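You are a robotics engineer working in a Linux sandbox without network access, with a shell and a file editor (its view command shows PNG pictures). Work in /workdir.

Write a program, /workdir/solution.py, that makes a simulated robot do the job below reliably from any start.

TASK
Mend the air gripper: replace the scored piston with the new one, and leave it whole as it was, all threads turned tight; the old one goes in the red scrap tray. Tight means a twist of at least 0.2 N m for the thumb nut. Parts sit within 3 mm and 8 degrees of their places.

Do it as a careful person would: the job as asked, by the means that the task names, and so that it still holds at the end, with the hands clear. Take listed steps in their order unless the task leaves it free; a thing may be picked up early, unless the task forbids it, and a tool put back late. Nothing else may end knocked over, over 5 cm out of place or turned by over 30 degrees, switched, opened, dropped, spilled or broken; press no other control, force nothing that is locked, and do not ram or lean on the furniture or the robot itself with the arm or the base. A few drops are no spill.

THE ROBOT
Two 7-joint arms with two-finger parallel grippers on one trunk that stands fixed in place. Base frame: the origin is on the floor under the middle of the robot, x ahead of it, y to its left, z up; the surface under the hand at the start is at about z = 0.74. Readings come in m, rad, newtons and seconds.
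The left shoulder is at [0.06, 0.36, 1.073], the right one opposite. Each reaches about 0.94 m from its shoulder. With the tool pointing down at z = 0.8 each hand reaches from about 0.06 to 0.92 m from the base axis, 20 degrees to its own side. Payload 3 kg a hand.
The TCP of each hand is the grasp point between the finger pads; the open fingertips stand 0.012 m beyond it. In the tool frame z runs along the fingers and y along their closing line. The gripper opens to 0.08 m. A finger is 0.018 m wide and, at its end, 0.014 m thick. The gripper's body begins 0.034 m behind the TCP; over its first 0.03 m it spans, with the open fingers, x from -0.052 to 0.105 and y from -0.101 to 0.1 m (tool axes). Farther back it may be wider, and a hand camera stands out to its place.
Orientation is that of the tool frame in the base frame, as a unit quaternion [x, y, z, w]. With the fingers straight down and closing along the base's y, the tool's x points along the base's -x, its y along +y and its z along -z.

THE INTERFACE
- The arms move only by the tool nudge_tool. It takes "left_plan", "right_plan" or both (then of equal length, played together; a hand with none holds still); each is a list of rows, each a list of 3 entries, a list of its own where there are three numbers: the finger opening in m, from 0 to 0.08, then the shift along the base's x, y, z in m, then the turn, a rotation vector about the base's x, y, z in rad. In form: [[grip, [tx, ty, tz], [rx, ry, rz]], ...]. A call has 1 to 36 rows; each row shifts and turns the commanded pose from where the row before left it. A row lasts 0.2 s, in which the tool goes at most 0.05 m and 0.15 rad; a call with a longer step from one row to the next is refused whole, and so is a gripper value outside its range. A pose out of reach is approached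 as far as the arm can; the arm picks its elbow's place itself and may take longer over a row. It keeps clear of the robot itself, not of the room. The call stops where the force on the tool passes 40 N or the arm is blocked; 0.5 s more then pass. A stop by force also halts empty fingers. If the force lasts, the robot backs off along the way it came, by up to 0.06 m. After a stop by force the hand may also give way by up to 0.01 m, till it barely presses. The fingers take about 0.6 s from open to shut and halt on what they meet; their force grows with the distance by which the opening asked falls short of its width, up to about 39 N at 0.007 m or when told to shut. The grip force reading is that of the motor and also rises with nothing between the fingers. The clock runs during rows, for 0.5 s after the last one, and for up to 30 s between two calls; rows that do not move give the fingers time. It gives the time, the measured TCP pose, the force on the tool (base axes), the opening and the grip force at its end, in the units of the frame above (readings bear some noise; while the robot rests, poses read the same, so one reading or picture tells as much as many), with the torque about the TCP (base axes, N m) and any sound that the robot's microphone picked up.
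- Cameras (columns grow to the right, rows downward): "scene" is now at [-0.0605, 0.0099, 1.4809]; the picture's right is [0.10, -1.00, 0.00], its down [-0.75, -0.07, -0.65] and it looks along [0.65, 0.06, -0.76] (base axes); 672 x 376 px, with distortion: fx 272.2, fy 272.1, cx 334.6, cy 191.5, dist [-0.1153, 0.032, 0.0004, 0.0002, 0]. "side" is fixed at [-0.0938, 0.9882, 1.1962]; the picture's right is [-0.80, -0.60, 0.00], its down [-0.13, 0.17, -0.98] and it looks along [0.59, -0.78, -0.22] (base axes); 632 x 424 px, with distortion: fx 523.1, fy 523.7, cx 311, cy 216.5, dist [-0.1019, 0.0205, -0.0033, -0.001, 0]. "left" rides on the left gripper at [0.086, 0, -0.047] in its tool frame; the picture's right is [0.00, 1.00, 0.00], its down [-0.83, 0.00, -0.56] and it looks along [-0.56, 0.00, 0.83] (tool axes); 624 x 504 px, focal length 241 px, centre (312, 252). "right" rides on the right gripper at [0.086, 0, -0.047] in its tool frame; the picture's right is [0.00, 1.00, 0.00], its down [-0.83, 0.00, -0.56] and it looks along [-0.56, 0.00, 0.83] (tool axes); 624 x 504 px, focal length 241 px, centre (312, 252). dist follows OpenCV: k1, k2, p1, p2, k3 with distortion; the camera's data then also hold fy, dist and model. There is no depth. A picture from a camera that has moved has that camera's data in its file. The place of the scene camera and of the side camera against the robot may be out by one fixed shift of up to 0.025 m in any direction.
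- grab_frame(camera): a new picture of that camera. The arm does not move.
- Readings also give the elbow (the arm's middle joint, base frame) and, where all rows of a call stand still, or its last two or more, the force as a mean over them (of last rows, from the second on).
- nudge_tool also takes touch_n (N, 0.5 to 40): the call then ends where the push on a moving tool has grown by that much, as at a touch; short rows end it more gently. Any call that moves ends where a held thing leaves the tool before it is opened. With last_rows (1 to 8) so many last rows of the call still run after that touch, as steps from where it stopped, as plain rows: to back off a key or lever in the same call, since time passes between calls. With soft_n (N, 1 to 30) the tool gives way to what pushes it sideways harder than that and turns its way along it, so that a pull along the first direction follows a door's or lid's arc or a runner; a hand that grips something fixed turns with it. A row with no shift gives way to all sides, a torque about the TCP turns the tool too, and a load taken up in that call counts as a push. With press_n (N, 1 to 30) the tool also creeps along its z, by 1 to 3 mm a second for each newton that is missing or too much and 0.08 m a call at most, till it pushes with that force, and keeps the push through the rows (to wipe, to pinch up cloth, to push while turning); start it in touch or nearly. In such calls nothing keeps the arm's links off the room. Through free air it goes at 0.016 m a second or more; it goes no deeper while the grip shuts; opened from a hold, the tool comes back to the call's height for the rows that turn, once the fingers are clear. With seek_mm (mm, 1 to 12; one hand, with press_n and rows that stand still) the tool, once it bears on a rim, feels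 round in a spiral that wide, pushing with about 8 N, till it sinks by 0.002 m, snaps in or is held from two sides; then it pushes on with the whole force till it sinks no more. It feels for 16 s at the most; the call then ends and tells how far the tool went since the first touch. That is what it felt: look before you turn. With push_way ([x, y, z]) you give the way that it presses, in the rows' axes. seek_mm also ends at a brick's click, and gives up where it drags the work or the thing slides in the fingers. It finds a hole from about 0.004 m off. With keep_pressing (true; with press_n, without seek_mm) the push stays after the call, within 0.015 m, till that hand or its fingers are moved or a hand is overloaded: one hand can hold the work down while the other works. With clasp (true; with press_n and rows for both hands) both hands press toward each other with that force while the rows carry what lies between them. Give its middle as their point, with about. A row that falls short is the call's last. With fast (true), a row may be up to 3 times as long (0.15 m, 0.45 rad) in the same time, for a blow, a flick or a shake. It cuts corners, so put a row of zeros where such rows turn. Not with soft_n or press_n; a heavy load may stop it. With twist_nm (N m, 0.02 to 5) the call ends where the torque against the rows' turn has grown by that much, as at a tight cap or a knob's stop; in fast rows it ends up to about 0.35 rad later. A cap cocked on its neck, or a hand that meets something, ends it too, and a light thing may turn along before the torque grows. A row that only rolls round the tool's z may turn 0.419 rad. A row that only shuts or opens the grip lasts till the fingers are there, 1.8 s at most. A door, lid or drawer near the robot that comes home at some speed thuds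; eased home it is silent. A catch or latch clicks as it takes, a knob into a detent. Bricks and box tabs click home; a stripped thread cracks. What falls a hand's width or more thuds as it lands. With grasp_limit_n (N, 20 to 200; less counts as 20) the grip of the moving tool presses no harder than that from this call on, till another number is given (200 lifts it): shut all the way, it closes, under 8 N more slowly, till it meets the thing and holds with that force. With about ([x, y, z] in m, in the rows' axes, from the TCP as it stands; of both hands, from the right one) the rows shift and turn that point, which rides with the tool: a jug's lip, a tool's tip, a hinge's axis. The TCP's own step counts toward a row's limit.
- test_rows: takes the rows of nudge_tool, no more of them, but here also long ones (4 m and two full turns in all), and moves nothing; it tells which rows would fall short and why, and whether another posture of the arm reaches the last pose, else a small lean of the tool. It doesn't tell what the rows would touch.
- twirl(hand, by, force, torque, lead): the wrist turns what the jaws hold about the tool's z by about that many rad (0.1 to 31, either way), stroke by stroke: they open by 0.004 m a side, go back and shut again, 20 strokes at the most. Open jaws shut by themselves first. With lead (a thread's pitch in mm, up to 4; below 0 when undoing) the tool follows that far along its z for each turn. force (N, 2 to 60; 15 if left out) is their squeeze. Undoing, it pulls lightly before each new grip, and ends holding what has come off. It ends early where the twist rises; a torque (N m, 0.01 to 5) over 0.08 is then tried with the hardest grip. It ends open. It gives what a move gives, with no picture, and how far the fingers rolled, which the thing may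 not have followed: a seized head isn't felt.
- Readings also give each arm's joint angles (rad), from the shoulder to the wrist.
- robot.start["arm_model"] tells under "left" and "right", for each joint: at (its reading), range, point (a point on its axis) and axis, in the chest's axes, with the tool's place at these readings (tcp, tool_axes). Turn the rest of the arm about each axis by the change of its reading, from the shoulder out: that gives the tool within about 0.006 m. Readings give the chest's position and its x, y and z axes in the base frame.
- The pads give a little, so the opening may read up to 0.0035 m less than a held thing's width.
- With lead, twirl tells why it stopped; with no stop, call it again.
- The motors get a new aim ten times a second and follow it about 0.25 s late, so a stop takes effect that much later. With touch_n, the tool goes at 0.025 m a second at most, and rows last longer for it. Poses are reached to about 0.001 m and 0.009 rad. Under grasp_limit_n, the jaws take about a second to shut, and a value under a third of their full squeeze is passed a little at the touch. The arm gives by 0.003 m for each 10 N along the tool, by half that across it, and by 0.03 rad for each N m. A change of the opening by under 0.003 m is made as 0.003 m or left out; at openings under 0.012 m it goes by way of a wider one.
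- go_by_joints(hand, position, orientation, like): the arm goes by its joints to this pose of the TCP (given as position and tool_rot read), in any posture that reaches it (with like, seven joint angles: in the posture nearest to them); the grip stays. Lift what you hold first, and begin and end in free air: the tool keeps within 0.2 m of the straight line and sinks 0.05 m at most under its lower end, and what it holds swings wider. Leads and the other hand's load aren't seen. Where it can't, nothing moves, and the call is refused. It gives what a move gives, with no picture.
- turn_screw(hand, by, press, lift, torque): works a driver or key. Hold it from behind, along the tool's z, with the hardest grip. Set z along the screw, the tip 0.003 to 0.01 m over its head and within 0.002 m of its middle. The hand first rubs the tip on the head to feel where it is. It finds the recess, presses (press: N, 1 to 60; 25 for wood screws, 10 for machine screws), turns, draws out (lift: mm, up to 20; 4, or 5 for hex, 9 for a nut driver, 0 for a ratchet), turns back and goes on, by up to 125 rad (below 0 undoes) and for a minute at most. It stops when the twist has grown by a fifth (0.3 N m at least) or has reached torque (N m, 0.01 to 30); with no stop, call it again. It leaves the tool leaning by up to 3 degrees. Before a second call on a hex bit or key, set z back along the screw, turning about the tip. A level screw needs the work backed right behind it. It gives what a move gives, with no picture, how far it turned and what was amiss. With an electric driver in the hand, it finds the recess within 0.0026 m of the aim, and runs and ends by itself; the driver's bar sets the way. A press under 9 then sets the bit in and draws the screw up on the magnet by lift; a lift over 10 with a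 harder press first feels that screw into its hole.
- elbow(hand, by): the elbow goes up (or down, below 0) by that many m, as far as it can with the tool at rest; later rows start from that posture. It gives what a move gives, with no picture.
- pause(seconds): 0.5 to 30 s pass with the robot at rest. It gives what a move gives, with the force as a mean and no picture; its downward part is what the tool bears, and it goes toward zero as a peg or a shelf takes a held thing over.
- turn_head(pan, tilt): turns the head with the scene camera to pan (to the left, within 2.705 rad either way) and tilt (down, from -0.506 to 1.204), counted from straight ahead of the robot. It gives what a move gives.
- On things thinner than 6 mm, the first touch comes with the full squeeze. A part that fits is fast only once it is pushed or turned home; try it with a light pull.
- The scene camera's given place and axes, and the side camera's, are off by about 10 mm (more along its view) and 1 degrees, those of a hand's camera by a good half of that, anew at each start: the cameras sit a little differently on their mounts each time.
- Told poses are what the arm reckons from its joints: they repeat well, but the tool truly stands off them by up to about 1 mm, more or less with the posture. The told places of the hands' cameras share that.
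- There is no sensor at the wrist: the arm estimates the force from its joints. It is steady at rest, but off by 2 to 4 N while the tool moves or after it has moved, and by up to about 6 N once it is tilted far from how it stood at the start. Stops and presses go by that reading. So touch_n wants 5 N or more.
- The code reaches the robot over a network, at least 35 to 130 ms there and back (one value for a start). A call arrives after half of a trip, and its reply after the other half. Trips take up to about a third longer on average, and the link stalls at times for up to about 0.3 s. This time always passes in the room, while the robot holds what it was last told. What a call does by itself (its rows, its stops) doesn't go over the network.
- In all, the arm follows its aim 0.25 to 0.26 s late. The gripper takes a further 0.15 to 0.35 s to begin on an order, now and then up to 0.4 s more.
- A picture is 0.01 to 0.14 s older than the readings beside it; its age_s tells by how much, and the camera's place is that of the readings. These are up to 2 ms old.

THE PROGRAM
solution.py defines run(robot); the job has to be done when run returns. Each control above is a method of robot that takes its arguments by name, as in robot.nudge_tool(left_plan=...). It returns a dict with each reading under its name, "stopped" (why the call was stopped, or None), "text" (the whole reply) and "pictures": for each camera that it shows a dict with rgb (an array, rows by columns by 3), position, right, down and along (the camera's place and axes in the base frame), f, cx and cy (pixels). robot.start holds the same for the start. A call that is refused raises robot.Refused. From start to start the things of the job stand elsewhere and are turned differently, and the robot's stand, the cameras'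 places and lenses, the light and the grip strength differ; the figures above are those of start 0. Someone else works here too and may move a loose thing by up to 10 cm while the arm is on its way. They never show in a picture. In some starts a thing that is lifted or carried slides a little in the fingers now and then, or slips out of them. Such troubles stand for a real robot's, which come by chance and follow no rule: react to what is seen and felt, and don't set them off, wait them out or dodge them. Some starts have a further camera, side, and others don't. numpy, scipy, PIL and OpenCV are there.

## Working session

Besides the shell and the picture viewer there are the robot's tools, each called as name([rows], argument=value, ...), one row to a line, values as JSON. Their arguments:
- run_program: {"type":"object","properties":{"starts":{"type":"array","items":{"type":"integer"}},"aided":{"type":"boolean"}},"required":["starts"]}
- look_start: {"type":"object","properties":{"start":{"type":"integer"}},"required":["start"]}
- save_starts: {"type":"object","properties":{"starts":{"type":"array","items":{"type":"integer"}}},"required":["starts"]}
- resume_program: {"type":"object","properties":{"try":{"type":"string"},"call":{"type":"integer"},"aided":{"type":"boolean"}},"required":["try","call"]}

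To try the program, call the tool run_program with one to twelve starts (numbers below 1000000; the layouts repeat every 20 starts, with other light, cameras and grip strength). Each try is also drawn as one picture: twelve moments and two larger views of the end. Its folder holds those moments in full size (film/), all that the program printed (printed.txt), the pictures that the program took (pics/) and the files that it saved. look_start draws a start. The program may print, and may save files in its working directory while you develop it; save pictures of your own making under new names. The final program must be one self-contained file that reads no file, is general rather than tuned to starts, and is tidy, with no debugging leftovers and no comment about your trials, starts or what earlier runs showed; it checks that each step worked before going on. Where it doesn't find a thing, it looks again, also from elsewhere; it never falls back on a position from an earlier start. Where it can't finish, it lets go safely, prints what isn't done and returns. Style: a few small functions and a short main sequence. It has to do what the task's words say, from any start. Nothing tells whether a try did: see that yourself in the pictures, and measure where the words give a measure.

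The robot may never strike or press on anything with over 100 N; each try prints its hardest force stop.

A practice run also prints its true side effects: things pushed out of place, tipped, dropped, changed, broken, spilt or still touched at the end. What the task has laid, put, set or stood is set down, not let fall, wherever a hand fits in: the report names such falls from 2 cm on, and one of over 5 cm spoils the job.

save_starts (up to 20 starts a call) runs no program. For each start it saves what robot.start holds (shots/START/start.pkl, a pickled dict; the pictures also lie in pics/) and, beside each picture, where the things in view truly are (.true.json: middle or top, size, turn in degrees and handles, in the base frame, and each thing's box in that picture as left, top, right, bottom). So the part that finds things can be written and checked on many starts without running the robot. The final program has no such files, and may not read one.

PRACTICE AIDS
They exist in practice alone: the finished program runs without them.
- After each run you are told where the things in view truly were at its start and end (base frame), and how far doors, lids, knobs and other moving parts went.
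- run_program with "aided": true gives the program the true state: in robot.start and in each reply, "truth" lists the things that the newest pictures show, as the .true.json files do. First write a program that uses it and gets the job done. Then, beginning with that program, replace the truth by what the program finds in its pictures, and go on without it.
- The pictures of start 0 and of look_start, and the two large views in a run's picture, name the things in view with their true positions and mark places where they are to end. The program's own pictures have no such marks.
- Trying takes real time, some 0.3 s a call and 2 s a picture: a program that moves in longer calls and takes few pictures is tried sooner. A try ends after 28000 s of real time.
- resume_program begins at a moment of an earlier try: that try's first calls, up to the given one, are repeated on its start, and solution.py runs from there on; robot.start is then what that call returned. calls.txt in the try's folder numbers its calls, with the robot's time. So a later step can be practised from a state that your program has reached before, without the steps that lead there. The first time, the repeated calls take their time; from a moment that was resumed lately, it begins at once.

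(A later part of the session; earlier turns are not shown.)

```bash
cd /workdir; sed -n 604,676p runs/017_start21/log.txt | cut -c1-210; echo; sed -n 670,712p runs/017_start22/log.txt | cut -c1-210
```

```text
    . c637 t=1092.3 l p=[620.4 30.8 859.7] e=[0.1 -0.2 0.2] y-138 l0 F=[-0 -4 3] Mz=-0.08 gap=24.8  
    . c638 t=1095.8 l p=[619.8 31.0 859.5] e=[-0.5 -0.0 0.0] y-42 l0 F=[-3 -3 2] Mz=0.03 gap=25.0  
    . c639 t=1097.4 l p=[620.6 30.9 859.2] e=[0.3 -0.1 0.0] y-138 l0 F=[-2 -5 2] Mz=-0.02 gap=25.0  
    . c640 t=1100.8 l p=[620.1 30.7 859.6] e=[-0.2 -0.3 0.4] y-42 l0 F=[-4 -4 3] Mz=0.09 gap=25.0  
    . c641 t=1102.4 l p=[620.2 30.6 859.2] e=[-0.1 -0.4 0.4] y-138 l0 F=[-2 -4 4] Mz=0.18 gap=25.0  
    . c642 t=1105.7 l p=[619.7 30.8 859.0] e=[-0.6 -0.2 0.2] y-42 l0 F=[-3 -0 4] Mz=0.07 gap=24.8  
    . c643 t=1107.3 l p=[620.1 30.7 858.6] e=[-0.2 -0.3 0.1] y-138 l0 F=[1 -2 4] Mz=0.05 gap=24.8  
    . c644 t=1110.5 l p=[620.2 30.9 858.1] e=[-0.1 -0.1 -0.4] y-42 l0 F=[-1 -3 3] Mz=0.03 gap=24.5  
    . c645 t=1112.1 l p=[620.0 30.8 857.7] e=[-0.3 -0.2 -0.5] y-138 l0 F=[-5 -5 3] Mz=0.02 gap=24.5  
    . c646 t=1115.3 l p=[619.8 31.3 858.1] e=[-0.5 0.3 -0.1] y-42 l0 F=[-2 -4 3] Mz=0.03 gap=24.5  
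    . c647 t=1117.1 l p=[621.5 32.6 857.9] e=[1.2 1.6 0.1] y-138 l0 F=[2 -1 2] Mz=-0.06 gap=24.5  STOP stopped in row 5 (left hand): the torque grew by the amount asked; the
    . c648 t=1120.5 l p=[620.0 30.6 857.8] e=[-1.5 -2.0 -0.2] y-42 l0 F=[0 -4 4] Mz=0.11 gap=24.8  
    . c649 t=1121.6 l p=[619.8 30.8 857.8] e=[-1.7 -1.8 -0.2] y-45 l0 F=[-1 -3 3] Mz=0.33 gap=25.0  
    . c650 t=1122.6 l p=[619.9 30.7 857.8] e=[-1.6 -1.9 -0.2] y-48 l0 F=[-2 -5 3] Mz=0.30 gap=25.0  
    . c651 t=1123.6 l p=[619.9 30.7 857.8] e=[-1.6 -1.9 -0.2] y-51 l0 F=[-4 -5 3] Mz=0.26 gap=25.0  
    . c652 t=1124.7 l p=[619.9 30.7 857.8] e=[-1.6 -1.9 -0.2] y-54 l0 F=[-3 -4 2] Mz=0.25 gap=25.0  
    . c653 t=1125.7 l p=[620.0 30.7 857.8] e=[-1.5 -1.9 -0.2] y-57 l0 F=[-4 -3 2] Mz=0.22 gap=25.0  
    . c654 t=1126.7 l p=[620.2 30.4 857.9] e=[-1.3 -2.2 -0.1] y-60 l0 F=[-4 -5 4] Mz=0.03 gap=24.8  
    . c655 t=1127.7 l p=[620.2 30.2 857.9] e=[-1.3 -2.4 -0.1] y-63 l0 F=[-5 -6 3] Mz=-0.02 gap=24.5  
    . c656 t=1128.9 l p=[620.1 30.4 857.8] e=[-1.4 -2.2 -0.2] y-66 l0 F=[-6 -4 3] Mz=0.27 gap=24.5  
  tighten False
    . c657 t=1131.5 l p=[619.9 30.8 857.6] e=[-0.4 -0.2 -0.2] y-42 l0 F=[-2 -2 5] Mz=-0.10 gap=24.8  
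    . c658 t=1132.9 l p=[619.8 31.3 857.7] e=[-0.5 0.3 0.2] y-138 l0 F=[-2 0 2] Mz=0.14 gap=24.5  STOP stopped in row 3 (left hand): the torque grew by the amount asked; the
    . c659 t=1135.9 l p=[619.8 30.9 858.2] e=[0.0 -0.4 0.3] y-42 l0 F=[5 -0 1] Mz=0.34 gap=24.8  
    . c660 t=1137.0 l p=[619.7 31.0 858.2] e=[-0.1 -0.3 0.3] y-45 l0 F=[1 0 5] Mz=0.37 gap=24.8  
    . c661 t=1138.0 l p=[619.8 31.0 858.1] e=[0.0 -0.3 0.2] y-48 l0 F=[2 -1 3] Mz=0.44 gap=25.0  
    . c662 t=1139.0 l p=[619.9 30.9 858.1] e=[0.1 -0.4 0.2] y-51 l0 F=[1 -0 5] Mz=0.35 gap=25.0  
    . c663 t=1140.0 l p=[619.9 30.9 858.0] e=[0.1 -0.4 0.1] y-54 l0 F=[1 -2 5] Mz=0.22 gap=25.0  
    . c664 t=1141.0 l p=[619.9 30.9 857.9] e=[0.1 -0.4 -0.0] y-57 l0 F=[-1 -2 5] Mz=0.23 gap=25.0  
    . c665 t=1142.1 l p=[619.8 31.0 857.9] e=[0.0 -0.3 -0.0] y-60 l0 F=[2 -2 4] Mz=0.14 gap=24.8  
    . c666 t=1143.1 l p=[619.9 31.1 857.9] e=[0.1 -0.2 -0.0] y-63 l0 F=[2 -0 3] Mz=0.04 gap=24.5  
    . c667 t=1144.1 l p=[619.9 31.1 857.9] e=[0.1 -0.2 -0.0] y-66 l0 F=[-0 -0 2] Mz=0.13 gap=24.5  
  tighten False
    . c668 t=1146.9 l p=[620.0 31.0 857.1] e=[-0.3 -0.0 -0.4] y-42 l0 F=[-2 -3 3] Mz=0.01 gap=24.8  
    . c669 t=1148.6 l p=[620.7 31.5 857.4] e=[0.4 0.5 0.2] y-138 l0 F=[1 -1 5] Mz=0.41 gap=25.0  
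    . c670 t=1152.0 l p=[620.1 30.7 857.5] e=[-0.2 -0.3 0.0] y-42 l0 F=[0 -4 2] Mz=0.03 gap=24.5  
    . c671 t=1153.8 l p=[621.9 32.2 857.2] e=[1.6 1.2 0.0] y-138 l0 F=[2 -4 4] Mz=0.44 gap=24.8  
    . c672 t=1157.4 l p=[620.2 30.6 857.2] e=[-0.1 -0.4 -0.3] y-42 l0 F=[2 -1 3] Mz=0.20 gap=24.5  
    . c673 t=1158.6 l p=[620.1 30.7 857.1] e=[-0.2 -0.3 -0.1] y-138 l0 F=[0 0 3] Mz=0.27 gap=24.5  STOP stopped in row 3 (left hand): the torque grew by the amount asked; the
    . c674 t=1160.6 l p=[620.2 30.6 857.1] e=[0.1 -0.1 -0.3] y-42 l0 F=[1 -1 2] Mz=0.22 gap=24.5  
    . c675 t=1161.6 l p=[620.1 30.7 857.1] e=[0.0 -0.0 -0.3] y-45 l0 F=[-0 -2 2] Mz=0.34 gap=24.5  
    . c676 t=1162.6 l p=[620.0 30.7 857.1] e=[-0.1 -0.0 -0.3] y-48 l0 F=[0 -0 3] Mz=0.44 gap=24.5  
    . c677 t=1163.7 l p=[619.9 30.9 857.2] e=[-0.2 0.2 -0.2] y-51 l0 F=[-1 -1 2] Mz=0.39 gap=24.8  
    . c678 t=1165.4 l p=[619.9 30.9 857.3] e=[-0.2 0.2 -0.1] y-54 l0 F=[-1 0 3] Mz=0.34 gap=25.0  
    . c679 t=1166.5 l p=[619.9 30.9 857.3] e=[-0.2 0.2 -0.1] y-57 l0 F=[-0 -1 2] Mz=0.37 gap=25.0  
    . c680 t=1167.5 l p=[620.0 30.9 857.4] e=[-0.1 0.2 0.0] y-60 l0 F=[1 -1 2] Mz=0.36 gap=25.0  
    . c681 t=1168.5 l p=[620.0 30.9 857.5] e=[-0.1 0.2 0.1] y-63 l0 F=[1 1 3] Mz=0.26 gap=25.0  
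    . c682 t=1169.5 l p=[620.1 30.7 857.6] e=[0.0 -0.0 0.2] y-66 l0 F=[-0 2 2] Mz=0.15 gap=25.0  
  tighten False
    . c683 t=1172.2 l p=[620.1 30.5 858.7] e=[-0.2 -0.5 1.2] y-42 l0 F=[1 -2 4] Mz=0.11 gap=24.3  
    . c684 t=1173.8 l p=[621.3 31.7 858.7] e=[1.0 0.7 1.5] y-138 l0 F=[-0 -0 5] Mz=0.12 gap=24.5  
    . c685 t=1177.0 l p=[620.4 30.6 858.4] e=[0.1 -0.4 0.9] y-42 l0 F=[-1 -2 5] Mz=0.01 gap=24.5  
    . c686 t=1179.0 l p=[620.7 31.1 858.5] e=[0.4 0.1 1.3] y-138 l0 F=[-0 -2 4] Mz=0.27 gap=24.3  
    . c687 t=1182.5 l p=[620.1 30.7 856.9] e=[-0.2 -0.3 -0.6] y-42 l0 F=[1 0 2] Mz=-0.05 gap=24.5  
    . c688 t=1184.2 l p=[620.9 31.7 857.9] e=[0.6 0.7 0.7] y-138 l0 F=[-1 1 4] Mz=0.51 gap=24.5  
    . c689 t=1187.9 l p=[620.3 30.5 857.7] e=[-0.0 -0.5 0.2] y-42 l0 F=[0 0 6] Mz=-0.19 gap=24.5  
    . c690 t=1189.1 l p=[620.3 30.3 857.2] e=[-0.0 -0.7 0.0] y-138 l0 F=[4 -6 3] Mz=0.17 gap=25.0  STOP stopped in row 3 (left hand): the torque grew by the amount asked; the
    . c691 t=1191.9 l p=[620.3 30.6 857.0] e=[-0.0 0.3 -0.0] y-42 l0 F=[2 -0 1] Mz=0.06 gap=24.5  
    . c692 t=1192.9 l p=[620.2 30.6 857.0] e=[-0.1 0.3 -0.0] y-45 l0 F=[2 -2 2] Mz=-0.01 gap=24.5  
    . c693 t=1194.0 l p=[620.2 30.6 857.0] e=[-0.1 0.3 -0.0] y-48 l0 F=[2 -4 2] Mz=0.38 gap=24.5  
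    . c694 t=1195.0 l p=[620.2 30.6 857.0] e=[-0.1 0.3 -0.0] y-51 l0 F=[-0 -1 2] Mz=0.44 gap=24.5  
    . c695 t=1196.0 l p=[620.2 30.6 857.0] e=[-0.1 0.3 -0.0] y-54 l0 F=[-0 1 3] Mz=0.43 gap=24.8  
    . c696 t=1197.0 l p=[620.2 30.7 857.0] e=[-0.1 0.4 -0.0] y-57 l0 F=[2 -0 2] Mz=0.42 gap=25.0  
    . c697 t=1198.0 l p=[620.2 30.6 857.0] e=[-0.1 0.3 -0.0] y-60 l0 F=[-0 -0 3] Mz=0.37 gap=25.0  
    . c698 t=1199.1 l p=[620.2 30.5 857.0] e=[-0.1 0.2 -0.0] y-63 l0 F=[-0 -1 1] Mz=0.31 gap=25.0  
    . c699 t=1200.1 l p=[620.4 30.0 857.0] e=[0.1 -0.3 -0.0] y-66 l0 F=[2 -0 2] Mz=0.36 gap=25.0  
  tighten True
    . c700 t=1201.7 l p=[620.4 30.1 857.1] e=[0.1 -0.2 0.1] y-66 l0 F=[1 -0 2] Mz=0.11 gap=45.0  
  examine thumb nut [620 31 849]
    . c702 t=1204.8 l p=[620.0 30.8 927.7] e=[-0.3 -0.2 0.6] y0 l0 F=[2 -1 1] Mz=-0.01 gap=80.0  
   pic 88 c704
    . c706 t=1209.7 l p=[620.5 31.6 927.6] e=[0.2 0.6 0.5] y-90 l0 F=[1 -2 3] Mz=0.12 gap=80.0  
   pic 89 c708

    . c704 t=1207.9 l p=[671.2 221.7 858.2] e=[0.8 0.8 -0.3] y-138 l0 F=[7 7 1] Mz=0.04 gap=24.1  
    . c705 t=1211.3 l p=[670.1 221.6 857.9] e=[-0.3 0.7 -0.6] y-42 l0 F=[3 4 1] Mz=0.11 gap=24.1  
    . c706 t=1212.9 l p=[671.1 221.8 857.3] e=[0.7 0.9 -0.9] y-138 l0 F=[8 5 0] Mz=0.19 gap=24.1  
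    . c707 t=1216.2 l p=[670.0 221.7 857.5] e=[-0.4 0.8 -0.7] y-42 l0 F=[2 6 2] Mz=0.03 gap=24.1  
    . c708 t=1217.8 l p=[670.9 221.6 856.9] e=[0.5 0.7 -0.9] y-138 l0 F=[6 7 1] Mz=0.03 gap=24.1  
    . c709 t=1221.2 l p=[670.2 221.3 857.2] e=[-0.2 0.4 -0.6] y-42 l0 F=[3 6 1] Mz=-0.05 gap=24.1  
    . c710 t=1223.0 l p=[669.9 220.4 856.6] e=[-0.5 -0.5 -0.9] y-138 l0 F=[-1 -1 1] Mz=-0.20 gap=24.5  STOP stopped in row 5 (left hand): the torque grew by the amount asked; the
    . c711 t=1226.2 l p=[670.7 221.0 857.3] e=[0.8 0.6 0.1] y-42 l0 F=[1 0 1] Mz=0.24 gap=24.5  
    . c712 t=1227.2 l p=[670.5 221.2 857.3] e=[0.6 0.8 0.1] y-45 l0 F=[-4 -2 2] Mz=0.58 gap=24.5  
    . c713 t=1228.2 l p=[670.6 221.1 857.3] e=[0.7 0.7 0.1] y-48 l0 F=[1 2 2] Mz=0.55 gap=24.5  
    . c714 t=1229.1 l p=[670.1 221.8 857.3] e=[0.2 1.4 0.1] y-51 l0 F=[1 3 1] Mz=0.59 gap=24.8  
    . c715 t=1230.1 l p=[670.4 221.4 857.3] e=[0.5 1.0 0.1] y-54 l0 F=[1 4 2] Mz=0.49 gap=24.8  
    . c716 t=1231.1 l p=[670.3 221.5 857.3] e=[0.4 1.1 0.1] y-57 l0 F=[3 3 1] Mz=0.39 gap=24.8  
    . c717 t=1232.1 l p=[670.3 221.6 857.3] e=[0.4 1.2 0.1] y-60 l0 F=[5 3 2] Mz=0.22 gap=24.8  
    . c718 t=1233.1 l p=[670.5 221.3 857.3] e=[0.6 0.9 0.1] y-63 l0 F=[6 4 2] Mz=0.22 gap=24.8  
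    . c719 t=1234.1 l p=[670.9 220.6 857.2] e=[1.0 0.2 -0.0] y-66 l0 F=[4 4 0] Mz=0.18 gap=24.5  
  tighten False
    . c720 t=1237.3 l p=[671.0 220.8 857.7] e=[0.6 -0.1 0.2] y-42 l0 F=[2 2 2] Mz=0.03 gap=24.1  
    . c721 t=1238.8 l p=[669.6 220.3 856.8] e=[-0.8 -0.6 -0.4] y-138 l0 F=[-4 0 4] Mz=0.63 gap=24.5  
    . c722 t=1242.2 l p=[671.0 220.7 857.8] e=[0.6 -0.2 0.3] y-42 l0 F=[1 4 1] Mz=-0.05 gap=24.1  
    . c723 t=1243.8 l p=[669.3 220.0 856.6] e=[-1.1 -0.9 -0.6] y-138 l0 F=[-0 -1 2] Mz=0.72 gap=24.5  
    . c724 t=1247.0 l p=[670.8 221.2 857.8] e=[0.4 0.3 0.3] y-42 l0 F=[2 2 0] Mz=0.00 gap=24.5  
    . c725 t=1248.9 l p=[669.0 219.9 856.8] e=[-1.4 -1.0 -0.4] y-138 l0 F=[-4 1 3] Mz=0.42 gap=24.5  
    . c726 t=1252.1 l p=[670.9 220.9 857.8] e=[0.5 0.0 0.3] y-42 l0 F=[1 3 1] Mz=0.15 gap=24.5  
    . c727 t=1253.7 l p=[669.6 220.0 856.5] e=[-0.8 -0.9 -0.7] y-138 l0 F=[-3 2 2] Mz=0.44 gap=24.5  
    . c728 t=1257.5 l p=[671.1 220.9 857.2] e=[0.7 0.0 -0.3] y-42 l0 F=[1 1 0] Mz=0.07 gap=24.1  
    . c729 t=1258.8 l p=[671.0 220.1 857.1] e=[0.6 -0.8 -0.1] y-138 l0 F=[-1 2 0] Mz=-0.11 gap=24.5  STOP stopped in row 4 (left hand): the force on the tool passed its limit a
    . c730 t=1262.2 l p=[671.3 220.5 857.9] e=[0.3 0.4 0.5] y-42 l0 F=[1 1 2] Mz=-0.21 gap=24.5  
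    . c731 t=1263.2 l p=[671.0 220.8 857.9] e=[-0.0 0.7 0.5] y-45 l0 F=[-1 3 2] Mz=0.24 gap=24.5  
    . c732 t=1264.2 l p=[671.2 220.5 857.8] e=[0.2 0.4 0.4] y-48 l0 F=[-0 2 3] Mz=0.54 gap=24.5  
    . c733 t=1265.2 l p=[671.3 220.3 857.7] e=[0.3 0.2 0.3] y-51 l0 F=[-2 2 4] Mz=0.43 gap=24.5  
    . c734 t=1266.2 l p=[671.0 220.6 857.7] e=[-0.0 0.5 0.3] y-54 l0 F=[-1 2 4] Mz=0.49 gap=24.8  
    . c735 t=1267.2 l p=[671.3 220.2 857.6] e=[0.3 0.1 0.2] y-57 l0 F=[2 2 3] Mz=0.40 gap=24.8  
    . c736 t=1268.2 l p=[671.0 220.4 857.5] e=[-0.0 0.3 0.1] y-60 l0 F=[3 4 2] Mz=0.29 gap=24.8  
    . c737 t=1269.2 l p=[671.0 220.4 857.4] e=[-0.0 0.3 0.0] y-63 l0 F=[2 3 3] Mz=0.35 gap=24.8  
    . c738 t=1270.2 l p=[671.1 220.0 857.4] e=[0.1 -0.1 0.0] y-66 l0 F=[3 3 2] Mz=0.17 gap=24.8  
  tighten True
    . c739 t=1271.6 l p=[669.9 219.1 856.3] e=[-1.1 -1.0 -1.1] y-66 l0 F=[-0 0 1] Mz=0.12 gap=44.5  
  examine thumb nut [670 221 849]
    . c741 t=1274.6 l p=[670.0 221.1 926.2] e=[-0.4 0.2 -0.9] y0 l0 F=[-0 -1 1] Mz=0.07 gap=79.6  
   pic 89 c743
    . c745 t=1279.3 l p=[670.6 220.8 927.0] e=[0.2 -0.1 -0.1] y-90 l0 F=[-1 2 1] Mz=0.12 gap=79.6  
   pic 90 c747
```

```bash
cd /workdir; grep -h -o "heard[^]]*" runs/017_*/log.txt | sort | uniq -c; grep -n twirl *.py src_014/*.py | head; ls runs | cut -c1-3 | uniq -c | tr '\n' ' '; echo; grep -l twirl runs/*/calls.txt | head; grep -n "BRING thumb\|tighten\|PRINT" runs/017_start31/log.txt | cut -c1-100 | head -70
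```

```text
      2 heard: thud'
      1 002       1 003       1 004       1 005       3 006       6 007       1 008       1 009      12 010      12 011       1 012       1 013       3 014       1 015      12 016      12 017 
runs/003_start19/calls.txt
runs/004_start19/calls.txt
37:BRING thumb nut -> None t=75.7 c39 wall=162
130:BRING thumb nut -> None t=258.2 c134 wall=527
501:BRING thumb nut -> air gripper t=905.6 c529 wall=1681
576:  tighten False
592:  tighten False
614:  tighten False
626:  tighten False
640:  tighten True
649:BRING thumb nut -> air gripper t=1180.7 c674 wall=2288
724:  tighten False
738:  tighten False
750:  tighten False
762:  tighten False
776:  tighten False
788:  tighten False
800:  tighten False
812:  tighten False
824:  tighten False
840:  tighten False
852:  tighten False
866:  tighten False
878:  tighten False
896:  tighten False
908:  tighten False
909:PRINT Trying again: the thumb nut does not get tight.
1085:  tighten False
1101:  tighten False
1113:  tighten False
1125:  tighten False
1139:  tighten False
1151:  tighten False
1165:  tighten False
1177:  tighten False
1193:  tighten False
1207:  tighten False
1219:  tighten False
1233:  tighten False
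1245:  tighten False
1257:  tighten False
1269:  tighten False
1272:PRINT Trying again: the thumb nut does not get tight.
1419:PRINT Trying again: the thumb nut does not come off.
1495:  tighten False
1513:  tighten False
1525:  tighten False
1541:  tighten False
1553:  tighten False
1565:  tighten False
1579:  tighten False
1591:  tighten False
1603:  tighten False
1617:  tighten True
```

```bash
cd /workdir; sed -n 700,800p runs/017_start31/log.txt | cut -c1-190 | sed 's/stopped in row//; s/(left hand): the//'; grep -n "twirl" runs/003_start19/calls.txt runs/004_start19/calls.txt | cut -c1-300 | head -20
```

```text
    . c727 t=1291.7 l p=[570.0 119.4 859.2] e=[-0.2 -0.2 -0.6] y-138 l0 F=[0 1 -1] Mz=-0.16 gap=24.7  
    . c728 t=1295.2 l p=[570.3 119.6 860.1] e=[0.1 0.0 0.3] y-42 l0 F=[3 -2 0] Mz=-0.11 gap=25.0  
    . c729 t=1296.8 l p=[569.8 119.6 859.8] e=[-0.4 0.0 0.3] y-138 l0 F=[1 -1 0] Mz=-0.19 gap=25.0  
    . c730 t=1300.3 l p=[570.5 119.3 859.2] e=[0.3 -0.3 -0.3] y-42 l0 F=[1 -3 0] Mz=-0.16 gap=25.0  
    . c731 t=1302.0 l p=[569.9 119.4 859.0] e=[-0.3 -0.2 -0.2] y-138 l0 F=[-0 -4 2] Mz=-0.21 gap=25.0  
    . c732 t=1305.1 l p=[570.5 119.4 858.6] e=[0.3 -0.2 -0.6] y-42 l0 F=[4 -1 0] Mz=-0.08 gap=24.5  
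    . c733 t=1306.8 l p=[570.0 119.5 858.3] e=[-0.2 -0.1 -0.5] y-138 l0 F=[1 -4 1] Mz=-0.13 gap=24.5  
    . c734 t=1310.0 l p=[570.2 119.7 859.4] e=[0.0 0.1 0.6] y-42 l0 F=[1 -1 3] Mz=-0.11 gap=24.5  
    . c735 t=1311.6 l p=[570.0 119.7 859.0] e=[-0.2 0.1 0.5] y-138 l0 F=[1 -4 2] Mz=-0.21 gap=24.5  
    . c736 t=1315.1 l p=[570.2 119.6 858.2] e=[0.0 0.0 -0.3] y-42 l0 F=[2 -3 0] Mz=-0.22 gap=24.7  
    . c737 t=1316.7 l p=[570.2 119.6 857.8] e=[0.0 0.0 -0.4] y-138 l0 F=[2 0 1] Mz=-0.23 gap=24.7  
    . c738 t=1320.0 l p=[570.1 119.7 858.0] e=[-0.1 0.1 -0.2] y-42 l0 F=[2 -2 1] Mz=-0.19 gap=25.0  
    . c739 t=1321.6 l p=[570.6 120.2 858.4] e=[0.4 0.6 0.6] y-138 l0 F=[-2 1 5] Mz=0.26 gap=24.5  
    . c740 t=1324.9 l p=[570.0 119.6 857.8] e=[-0.2 0.0 -0.0] y-42 l0 F=[1 -2 2] Mz=-0.09 gap=24.5  
    . c741 t=1326.1 l p=[569.7 120.1 857.8] e=[-0.5 0.5 0.3] y-138 l0 F=[1 0 2] Mz=-0.34 gap=24.5  STOP  3  torque grew by the amount asked; the
    . c742 t=1328.8 l p=[569.9 119.7 857.8] e=[0.2 -0.4 -0.0] y-42 l0 F=[1 -0 1] Mz=0.01 gap=24.7  
    . c743 t=1329.8 l p=[569.9 119.8 857.8] e=[0.2 -0.3 -0.0] y-45 l0 F=[0 -1 2] Mz=-0.11 gap=24.7  
    . c744 t=1330.9 l p=[569.9 119.8 857.8] e=[0.2 -0.3 -0.0] y-48 l0 F=[1 -2 2] Mz=-0.16 gap=24.5  
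    . c745 t=1332.0 l p=[569.8 119.9 857.8] e=[0.1 -0.2 -0.0] y-51 l0 F=[0 -2 2] Mz=0.01 gap=24.5  
    . c746 t=1333.0 l p=[569.8 119.9 857.8] e=[0.1 -0.2 -0.0] y-54 l0 F=[0 -1 3] Mz=0.11 gap=24.5  
    . c747 t=1334.0 l p=[569.8 120.0 857.8] e=[0.1 -0.1 -0.0] y-57 l0 F=[1 -1 2] Mz=0.34 gap=24.5  
    . c748 t=1335.1 l p=[569.7 120.1 857.8] e=[-0.0 0.0 -0.0] y-60 l0 F=[2 -0 2] Mz=0.26 gap=24.7  
    . c749 t=1336.2 l p=[569.9 120.0 857.7] e=[0.2 -0.1 -0.1] y-63 l0 F=[-0 -1 2] Mz=0.19 gap=25.0  
    . c750 t=1337.2 l p=[569.9 120.1 857.7] e=[0.2 0.0 -0.1] y-66 l0 F=[0 -0 3] Mz=0.05 gap=25.0  
  tighten False
    . c751 t=1340.1 l p=[569.7 119.8 857.4] e=[-0.5 0.2 -0.1] y-42 l0 F=[0 -1 3] Mz=-0.19 gap=24.7  
    . c752 t=1341.8 l p=[570.2 119.5 857.9] e=[0.0 -0.1 0.7] y-138 l0 F=[0 1 3] Mz=-0.38 gap=24.7  
    . c753 t=1345.0 l p=[569.8 119.6 857.0] e=[-0.4 0.0 -0.5] y-42 l0 F=[3 0 1] Mz=-0.25 gap=25.0  
    . c754 t=1346.2 l p=[569.9 119.7 857.2] e=[-0.3 0.1 0.0] y-138 l0 F=[2 0 2] Mz=-0.28 gap=24.5  STOP  4  torque grew by the amount asked; the
    . c755 t=1349.1 l p=[570.3 119.6 857.9] e=[0.4 -0.1 0.2] y-42 l0 F=[3 2 1] Mz=-0.08 gap=24.7  
    . c756 t=1350.1 l p=[570.3 119.6 857.9] e=[0.4 -0.1 0.2] y-45 l0 F=[3 1 2] Mz=-0.07 gap=24.7  
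    . c757 t=1351.2 l p=[570.3 119.6 857.9] e=[0.4 -0.1 0.2] y-48 l0 F=[3 -0 2] Mz=-0.03 gap=24.7  
    . c758 t=1352.3 l p=[570.3 119.7 857.9] e=[0.4 0.0 0.2] y-51 l0 F=[6 -2 2] Mz=0.12 gap=24.7  
    . c759 t=1353.4 l p=[570.0 120.0 857.9] e=[0.1 0.3 0.2] y-54 l0 F=[2 -0 2] Mz=0.17 gap=24.7  
    . c760 t=1354.4 l p=[570.0 120.0 857.9] e=[0.1 0.3 0.2] y-57 l0 F=[3 -1 2] Mz=0.15 gap=25.0  
    . c761 t=1355.5 l p=[570.0 120.0 857.9] e=[0.1 0.3 0.2] y-60 l0 F=[2 -1 3] Mz=0.04 gap=25.0  
    . c762 t=1356.5 l p=[570.2 119.7 857.9] e=[0.3 0.0 0.2] y-63 l0 F=[3 -1 5] Mz=-0.07 gap=25.0  
    . c763 t=1357.6 l p=[570.2 119.7 857.8] e=[0.3 0.0 0.1] y-66 l0 F=[5 -1 3] Mz=-0.09 gap=24.7  
  tighten False
    . c764 t=1360.5 l p=[570.2 119.6 856.7] e=[0.0 0.0 -0.8] y-42 l0 F=[4 2 1] Mz=-0.07 gap=24.5  
    . c765 t=1362.1 l p=[569.9 118.5 857.2] e=[-0.3 -1.1 0.0] y-138 l0 F=[2 0 2] Mz=-0.09 gap=25.0  STOP  5  force on the tool passed its limit a
    . c766 t=1365.8 l p=[570.6 119.3 858.2] e=[0.7 0.8 0.2] y-42 l0 F=[5 2 3] Mz=-0.43 gap=24.7  
    . c767 t=1366.9 l p=[570.3 119.5 858.2] e=[0.4 1.0 0.2] y-45 l0 F=[4 3 1] Mz=-0.14 gap=24.7  
    . c768 t=1367.9 l p=[570.6 119.2 858.2] e=[0.7 0.7 0.2] y-48 l0 F=[5 2 3] Mz=-0.24 gap=24.5  
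    . c769 t=1369.0 l p=[570.2 119.5 858.2] e=[0.3 1.0 0.2] y-51 l0 F=[3 3 3] Mz=-0.09 gap=24.5  
    . c770 t=1370.0 l p=[570.5 119.2 858.2] e=[0.6 0.7 0.2] y-54 l0 F=[4 3 2] Mz=0.08 gap=24.5  
    . c771 t=1371.1 l p=[570.3 119.4 858.2] e=[0.4 0.9 0.2] y-57 l0 F=[3 3 3] Mz=0.38 gap=24.5  
    . c772 t=1372.1 l p=[570.6 118.9 858.2] e=[0.7 0.4 0.2] y-60 l0 F=[3 2 2] Mz=0.21 gap=24.7  
    . c773 t=1373.2 l p=[570.4 119.2 858.2] e=[0.5 0.7 0.2] y-63 l0 F=[6 2 3] Mz=0.20 gap=25.0  
    . c774 t=1374.2 l p=[570.3 119.3 858.2] e=[0.4 0.8 0.2] y-66 l0 F=[6 2 2] Mz=0.22 gap=25.0  
  tighten False
    . c775 t=1377.1 l p=[569.8 119.8 857.5] e=[-0.4 0.2 0.0] y-42 l0 F=[1 -0 2] Mz=-0.08 gap=24.7  
    . c776 t=1378.7 l p=[570.2 119.9 858.0] e=[0.0 0.3 0.8] y-138 l0 F=[4 -1 2] Mz=0.08 gap=25.0  STOP  5  force on the tool passed its limit a
    . c777 t=1381.7 l p=[570.2 119.5 857.8] e=[-0.0 -0.4 -0.2] y-42 l0 F=[0 1 3] Mz=-0.27 gap=25.0  
    . c778 t=1382.8 l p=[570.0 119.6 857.8] e=[-0.2 -0.3 -0.2] y-45 l0 F=[1 -0 2] Mz=0.07 gap=24.7  
    . c779 t=1384.6 l p=[569.9 119.8 857.9] e=[-0.3 -0.1 -0.1] y-48 l0 F=[0 1 1] Mz=-0.26 gap=24.5  
    . c780 t=1385.7 l p=[569.9 119.9 858.0] e=[-0.3 -0.0 0.0] y-51 l0 F=[2 1 1] Mz=-0.02 gap=24.5  
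    . c781 t=1386.7 l p=[570.0 119.7 857.9] e=[-0.2 -0.2 -0.1] y-54 l0 F=[-1 -0 1] Mz=0.24 gap=24.5  
    . c782 t=1387.8 l p=[570.0 119.7 857.9] e=[-0.2 -0.2 -0.1] y-57 l0 F=[-0 -0 1] Mz=0.36 gap=24.5  
    . c783 t=1388.8 l p=[570.0 119.7 858.0] e=[-0.2 -0.2 0.0] y-60 l0 F=[-1 -1 1] Mz=0.25 gap=24.7  
    . c784 t=1389.8 l p=[569.8 120.2 858.1] e=[-0.4 0.3 0.1] y-63 l0 F=[-3 -1 1] Mz=0.22 gap=24.7  
    . c785 t=1390.9 l p=[570.0 119.7 858.1] e=[-0.2 -0.2 0.1] y-66 l0 F=[-2 -2 1] Mz=0.17 gap=25.0  
  tighten False
    . c786 t=1393.9 l p=[570.6 119.2 859.2] e=[0.4 -0.4 1.7] y-42 l0 F=[-0 -1 1] Mz=-0.19 gap=24.7  
    . c787 t=1395.5 l p=[570.8 120.1 859.4] e=[0.6 0.5 2.2] y-138 l0 F=[-1 1 8] Mz=-0.10 gap=24.5  
    . c788 t=1399.1 l p=[570.3 119.4 857.6] e=[0.1 -0.2 0.1] y-42 l0 F=[2 -3 3] Mz=-0.04 gap=25.0  
    . c789 t=1400.9 l p=[570.8 120.7 857.9] e=[0.6 1.1 0.7] y-138 l0 F=[2 -2 0] Mz=0.24 gap=24.5  STOP  5  force on the tool passed its limit a
    . c790 t=1404.4 l p=[570.2 119.5 858.5] e=[-0.6 -1.2 0.7] y-42 l0 F=[-2 -0 2] Mz=-0.36 gap=25.0  
    . c791 t=1405.4 l p=[570.6 119.2 858.4] e=[-0.2 -1.5 0.6] y-45 l0 F=[-2 -3 2] Mz=-0.03 gap=25.0  
    . c792 t=1406.5 l p=[570.3 119.4 858.4] e=[-0.5 -1.3 0.6] y-48 l0 F=[-1 -6 2] Mz=-0.06 gap=24.7  
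    . c793 t=1407.5 l p=[569.9 119.9 858.4] e=[-0.9 -0.8 0.6] y-51 l0 F=[-4 -4 2] Mz=-0.12 gap=24.5  
    . c794 t=1408.6 l p=[570.1 119.8 858.3] e=[-0.7 -0.9 0.5] y-54 l0 F=[-3 -5 1] Mz=0.08 gap=24.5  
    . c795 t=1409.6 l p=[570.2 119.7 858.3] e=[-0.6 -1.0 0.5] y-57 l0 F=[-4 -5 2] Mz=0.31 gap=24.5  
    . c796 t=1410.7 l p=[570.2 119.6 858.2] e=[-0.6 -1.1 0.4] y-60 l0 F=[-3 -4 2] Mz=0.34 gap=24.5  
    . c797 t=1411.7 l p=[570.1 119.8 858.2] e=[-0.7 -0.9 0.4] y-63 l0 F=[-3 -4 3] Mz=0.21 gap=24.7  
    . c798 t=1412.8 l p=[570.0 120.0 858.1] e=[-0.8 -0.7 0.3] y-66 l0 F=[-2 -4 2] Mz=0.28 gap=25.0  
  tighten False
    . c799 t=1416.0 l p=[569.9 120.1 857.5] e=[-0.3 0.5 0.0] y-42 l0 F=[0 -3 2] Mz=-0.16 gap=25.0  
    . c800 t=1417.5 l p=[570.0 120.5 857.4] e=[-0.2 0.9 0.2] y-138 l0 F=[0 -1 3] Mz=-0.32 gap=25.0  STOP  4  force on the tool passed its limit a
    . c801 t=1420.5 l p=[569.8 120.1 857.8] e=[-0.2 -0.4 0.4] y-42 l0 F=[2 -1 2] Mz=-0.13 gap=25.0  
    . c802 t=1421.6 l p=[569.9 120.1 857.8] e=[-0.1 -0.4 0.4] y-45 l0 F=[2 0 4] Mz=-0.04 gap=25.0  
    . c803 t=1422.7 l p=[569.7 120.3 857.7] e=[-0.3 -0.2 0.3] y-48 l0 F=[2 -2 4] Mz=-0.21 gap=24.7  
    . c804 t=1423.7 l p=[569.7 120.4 857.6] e=[-0.3 -0.1 0.2] y-51 l0 F=[3 -0 4] Mz=-0.22 gap=24.7  
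    . c805 t=1424.8 l p=[570.0 120.1 857.6] e=[0.0 -0.4 0.2] y-54 l0 F=[2 -3 4] Mz=-0.19 gap=24.5  
    . c806 t=1426.0 l p=[569.7 120.4 857.5] e=[-0.3 -0.1 0.1] y-57 l0 F=[3 -1 3] Mz=0.15 gap=24.5  
    . c807 t=1427.0 l p=[569.9 120.3 857.5] e=[-0.1 -0.2 0.1] y-60 l0 F=[3 -3 2] Mz=0.43 gap=24.5  
    . c808 t=1428.1 l p=[569.8 120.6 857.4] e=[-0.2 0.1 0.0] y-63 l0 F=[2 -4 3] Mz=0.34 gap=24.7  
    . c809 t=1429.2 l p=[570.1 120.1 857.3] e=[0.1 -0.4 -0.1] y-66 l0 F=[-2 -2 3] Mz=0.18 gap=24.7  
  tighten False
    . c810 t=1432.0 l p=[570.3 119.7 857.6] e=[0.1 0.1 0.1] y-42 l0 F=[0 -2 4] Mz=-0.27 gap=25.0  
    . c811 t=1433.9 l p=[570.7 120.1 857.3] e=[0.5 0.5 0.1] y-138 l0 F=[3 -2 2] Mz=0.04 gap=25.0  STOP  5  force on the tool passed its limit a
    . c812 t=1437.2 l p=[570.3 119.6 857.1] e=[-0.4 -0.5 -0.1] y-42 l0 F=[1 -2 1] Mz=-0.16 gap=25.0  
    . c813 t=1439.0 l p=[570.2 119.8 857.1] e=[-0.5 -0.3 -0.1] y-45 l0 F=[1 -0 1] Mz=-0.13 gap=25.0  
    . c814 t=1440.0 l p=[570.5 119.4 857.1] e=[-0.2 -0.7 -0.1] y-48 l0 F=[1 -4 2] Mz=-0.05 gap=24.7  
    . c815 t=1441.1 l p=[570.3 119.6 856.7] e=[-0.4 -0.5 -0.5] y-51 l0 F=[-0 -3 4] Mz=-0.04 gap=24.7  
    . c816 t=1442.1 l p=[570.0 120.1 856.7] e=[-0.7 0.0 -0.5] y-54 l0 F=[1 -2 2] Mz=-0.13 gap=24.5  
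    . c817 t=1443.2 l p=[570.1 119.9 856.7] e=[-0.6 -0.2 -0.5] y-57 l0 F=[-2 -3 3] Mz=0.09 gap=24.5  
    . c818 t=1444.3 l p=[570.2 119.8 856.7] e=[-0.5 -0.3 -0.5] y-60 l0 F=[-2 -3 3] Mz=0.20 gap=24.5  
    . c819 t=1445.3 l p=[570.3 119.8 856.7] e=[-0.4 -0.3 -0.5] y-63 l0 F=[-2 -4 1] Mz=0.38 gap=24.7  
    . c820 t=1446.4 l p=[570.2 119.8 856.7] e=[-0.5 -0.3 -0.5] y-66 l0 F=[-2 -4 1] Mz=0.36 gap=24.7  
  tighten False
runs/003_start19/calls.txt:14:14 38.6 s twirl
runs/003_start19/calls.txt:18:18 42.9 s twirl
runs/003_start19/calls.txt:22:22 45.5 s twirl
runs/004_start19/calls.txt:4:4 57.1 s twirl
runs/004_start19/calls.txt:8:8 106.9 s twirl
runs/004_start19/calls.txt:12:12 136.9 s twirl
runs/004_start19/calls.txt:16:16 187.1 s twirl
runs/004_start19/calls.txt:20:20 217.1 s twirl
runs/004_start19/calls.txt:24:24 252.7 s twirl
```

```bash
cd /workdir; cat runs/003_start19/printed.txt | cut -c1-400 | head -60; echo ....; cat runs/004_start19/printed.txt | cut -c1-400 | head -60
```

```text
[go] t=2.5 p=[ 0.4501 -0.3989  1.0498] rv=[ 0.23 -0.11  0.  ] F=[-1.5  1.8  0.9] M=[-0.2  -0.07  0.2 ] gap=0.08 gf=0.0 stop=None q=[0.04, -0.459, -0.136, 2.592, -0.068, 1.004, -0.044]
[go] t=4.2 p=[0.4493 0.1005 1.0002] rv=[0.11 0.11 0.11] F=[ 1.3 -0.9 -0.5] M=[0.1  0.16 0.1 ] gap=0.0338 gf=0.0 stop=None q=[0.257, -0.15, 0.33, 2.429, 0.063, 0.857, 0.543]
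[go] t=7.5 p=[ 0.4502 -0.1133  1.0854] rv=[ 43.23 -43.76  82.  ] F=[-2.8  5.3  0.1] M=[-0.52  0.05 -0.21] gap=0.08 gf=0.1 stop=None q=[1.262, -0.581, -0.864, 2.621, 0.801, 0.635, -1.772]
[go] t=10.7 p=[0.4508 0.1007 1.0003] rv=[ -0.38   0.13 -90.32] F=[-1.6 -1.8 -0.4] M=[ 0.3  -0.21  0.12] gap=0.0338 gf=0.1 stop=None q=[0.37, -0.143, 0.213, 2.428, 0.047, 0.857, -1.026]
[go] t=12.7 p=[ 0.4499 -0.3003  1.0004] rv=[ 43.2  -43.86  81.81] F=[-1.6  5.8  2.8] M=[-0.83  0.1  -0.01] gap=0.08 gf=0.1 stop=None q=[1.007, -0.595, -1.204, 2.667, 0.548, 0.901, -2.049]
[go] t=14.8 p=[ 0.465  -0.068   0.9484] rv=[ 22.27 -39.77  55.31] F=[-0.5  2.5  1. ] M=[-0.37  0.04 -0.08] gap=0.08 gf=0.0 stop=None q=[2.286, -0.819, -1.496, 2.608, 1.112, -0.506, -1.782]
[go] t=16.4 p=[0.5697 0.12   0.9191] rv=[ -0.13   0.13 -89.68] F=[-0.1 -1.  -0.5] M=[0.18 0.08 0.09] gap=0.0398 gf=0.0 stop=None q=[0.297, 0.257, 0.145, 2.161, -0.052, 0.73, -1.089]
[go] t=19.5 p=[0.5709 0.1201 0.8587] rv=[  0.    -0.13 -89.68] F=[ 1.4 -0.1  0.7] M=[0.05 0.22 0.15] gap=0.0398 gf=0.2 stop=None q=[0.304, 0.377, 0.133, 2.171, -0.087, 0.595, -1.066]
[twirl] t=38.6 p=[0.5895 0.1217 0.8638] rv=[ 0.69 -1.03 -0.46] F=[ 5.4 -1.9 -1.5] M=[0.26 0.27 0.39] gap=0.0592 gf=0.2 stop=the force on the tool passed its limit at 46 N (the readings are from after the stop); the commanded pose is now the measured one q=[0.641, 0.407, -0.215, 2.117, 0.113, 0.62, 0.344]
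stops so far: 1, the hardest at 46 N | stopped: the force on the tool passed its limit at 46 N (the readings are from after the stop); the commanded pose is now the measured one | fingers rolled: -3.491 | strokes: 2
  TRUTH  thumb nut [0.57, 0.12, 0.849] y112.0 t0; thumb nut [0.57, -0.02, 0.848] y-89.0 t0
[twirl] t=42.9 p=[0.5914 0.1208 0.8629] rv=[ 0.57 -0.92 -0.69] F=[ 2.   0.6 -0.7] M=[-0.07  0.13  0.1 ] gap=0.0 gf=1.8 stop=the jaws are shut, and hold nothing q=[0.635, 0.414, -0.209, 2.107, 0.117, 0.623, 0.337]
stops so far: 1, the hardest at 46 N | fingers rolled: 0.0 | strokes: 0 | stopped: the jaws are shut, and hold nothing
  TRUTH  thumb nut [0.57, 0.12, 0.849] y123.0 t0; thumb nut [0.57, -0.02, 0.848] y-89.0 t0
[twirl] t=45.5 p=[0.5914 0.1208 0.8629] rv=[ 0.57 -0.92 -0.69] F=[ 1.9  0.6 -0.7] M=[-0.06  0.15  0.08] gap=0.0 gf=1.8 stop=the jaws are shut, and hold nothing q=[0.635, 0.414, -0.209, 2.107, 0.117, 0.623, 0.337]
stops so far: 1, the hardest at 46 N | fingers rolled: 0.0 | strokes: 0 | stopped: the jaws are shut, and hold nothing
  TRUTH  thumb nut [0.57, 0.12, 0.849] y123.0 t0; thumb nut [0.57, -0.02, 0.848] y-89.0 t0
....
[go] t=2.5 p=[ 0.4501 -0.3989  1.0498] rv=[ 0.23 -0.11  0.  ] F=[-1.5  1.8  0.9] M=[-0.2  -0.07  0.2 ] gap=0.08 gf=0.0 stop=None q=[0.04, -0.459, -0.136, 2.592, -0.068, 1.004, -0.044]
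[go] t=6.8 p=[0.5698 0.1207 0.9497] rv=[  -0.3     0.3  -139.76] F=[ 1.9 -0.6 -1.1] M=[0.11 0.23 0.14] gap=0.04 gf=0.0 stop=None q=[0.271, 0.204, 0.171, 2.143, -0.051, 0.803, -1.965]
[go] t=11.1 p=[0.57   0.1201 0.8575] rv=[  -0.3     0.3  -140.12] F=[ 2.  -0.9  0.4] M=[0.11 0.2  0.01] gap=0.04 gf=0.1 stop=None q=[0.279, 0.382, 0.157, 2.168, -0.105, 0.604, -1.932]
[twirl] t=57.1 p=[0.5701 0.1204 0.8607] rv=[ 0.48 -0.72 60.83] F=[ 1.3 -0.1  1.1] M=[0.04 0.11 0.06] gap=0.0392 gf=0.2 stop=None q=[0.878, 0.407, -0.431, 2.166, 0.265, 0.621, 1.323]
fingers rolled: -6.981 | strokes: 5
  TRUTH  thumb nut [0.57, 0.12, 0.85] y-60.0 t0; thumb nut [0.57, -0.02, 0.848] y-90.0 t0
[go] t=60.5 p=[0.5705 0.1197 0.8604] rv=[  0.15  -0.89 138.31] F=[2.5 1.5 0.1] M=[-0.14  0.22  0.06] gap=0.036 gf=0.1 stop=None q=[1.707, 1.477, -1.515, 2.054, 1.503, 1.473, 2.072]
[twirl] t=106.9 p=[0.5699 0.1201 0.8613] rv=[ 0.34  0.11 -1.72] F=[1.3 0.2 1.1] M=[0.03 0.1  0.13] gap=0.0384 gf=0.0 stop=None q=[1.375, 0.621, -0.944, 2.126, 0.735, 0.771, -0.075]
fingers rolled: -6.981 | strokes: 4
  TRUTH  thumb nut [0.57, 0.12, 0.851] y-17.0 t0; thumb nut [0.57, -0.02, 0.848] y-90.0 t0
[go] t=111.4 p=[0.5698 0.1202 0.8614] rv=[  -0.     -0.   -140.12] F=[1.4 0.8 0.3] M=[-0.05  0.2   0.03] gap=0.0356 gf=0.0 stop=None q=[0.956, 0.422, -0.511, 2.164, 0.344, 0.634, -2.243]
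[twirl] t=136.9 p=[0.5697 0.1199 0.8627] rv=[ 0.    0.12 80.18] F=[ 0.  -0.6 -0.5] M=[0.04 0.06 0.09] gap=0.039 gf=0.2 stop=None q=[1.295, 0.555, -0.857, 2.136, 0.648, 0.73, 1.403]
fingers rolled: -6.981 | strokes: 3
  TRUTH  thumb nut [0.57, 0.12, 0.853] y23.0 t0; thumb nut [0.57, -0.02, 0.848] y-90.0 t0
[go] t=139.8 p=[0.5697 0.1192 0.8633] rv=[ -0.15   0.3  138.67] F=[ 0.7 -1.5  0.1] M=[0.29 0.07 0.04] gap=0.036 gf=0.0 stop=None q=[1.705, 1.424, -1.497, 2.061, 1.478, 1.436, 2.073]
[twirl] t=187.1 p=[0.5694 0.1202 0.8646] rv=[-0.11 -0.34 -1.15] F=[ 0.1 -0.5  0.9] M=[0.04 0.02 0.06] gap=0.0388 gf=0.0 stop=None q=[1.353, 0.586, -0.918, 2.138, 0.703, 0.747, -0.049]
fingers rolled: -6.981 | strokes: 4
  TRUTH  thumb nut [0.57, 0.12, 0.854] y65.0 t0; thumb nut [0.57, -0.02, 0.848] y-90.0 t0
[go] t=191.6 p=[0.5697 0.1202 0.8642] rv=[  -0.      0.3  -140.12] F=[ 0.7 -0.4 -0.9] M=[0.15 0.17 0.12] gap=0.0358 gf=0.1 stop=None q=[0.937, 0.412, -0.49, 2.164, 0.316, 0.637, -2.222]
[twirl] t=217.1 p=[0.5697 0.1198 0.8658] rv=[ 0.25 -0.12 80.34] F=[ 0.3 -0.1 -0.6] M=[ 0.1  -0.17  0.01] gap=0.0388 gf=0.0 stop=None q=[1.285, 0.541, -0.846, 2.138, 0.614, 0.726, 1.429]
fingers rolled: -6.981 | strokes: 3
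  TRUTH  thumb nut [0.57, 0.12, 0.855] y105.0 t0; thumb nut [0.57, -0.02, 0.848] y-90.0 t0
[go] t=220.6 p=[0.5699 0.1199 0.8661] rv=[  0.3   -0.15 138.63] F=[ 1.4 -0.7  0.1] M=[0.02 0.05 0.03] gap=0.0358 gf=0.1 stop=None q=[1.705, 1.477, -1.529, 2.056, 1.503, 1.491, 2.072]
[twirl] t=252.7 p=[0.5701 0.12   0.8724] rv=[  0.55   0.   118.5 ] F=[ 1.3 -1.2 -0.4] M=[ 0.04  0.08 -0.01] gap=0.025 gf=26.6 stop=it has come off its thread and is still held q=[1.642, 1.028, -1.318, 2.075, 1.164, 1.124, 1.803]
fingers rolled: -5.934 | strokes: 3 | stopped: it has come off its thread and is still held
  TRUTH  thumb nut [0.57, 0.119, 0.861] y84.0 t1; thumb nut [0.57, -0.02, 0.848] y-90.0 t0
```

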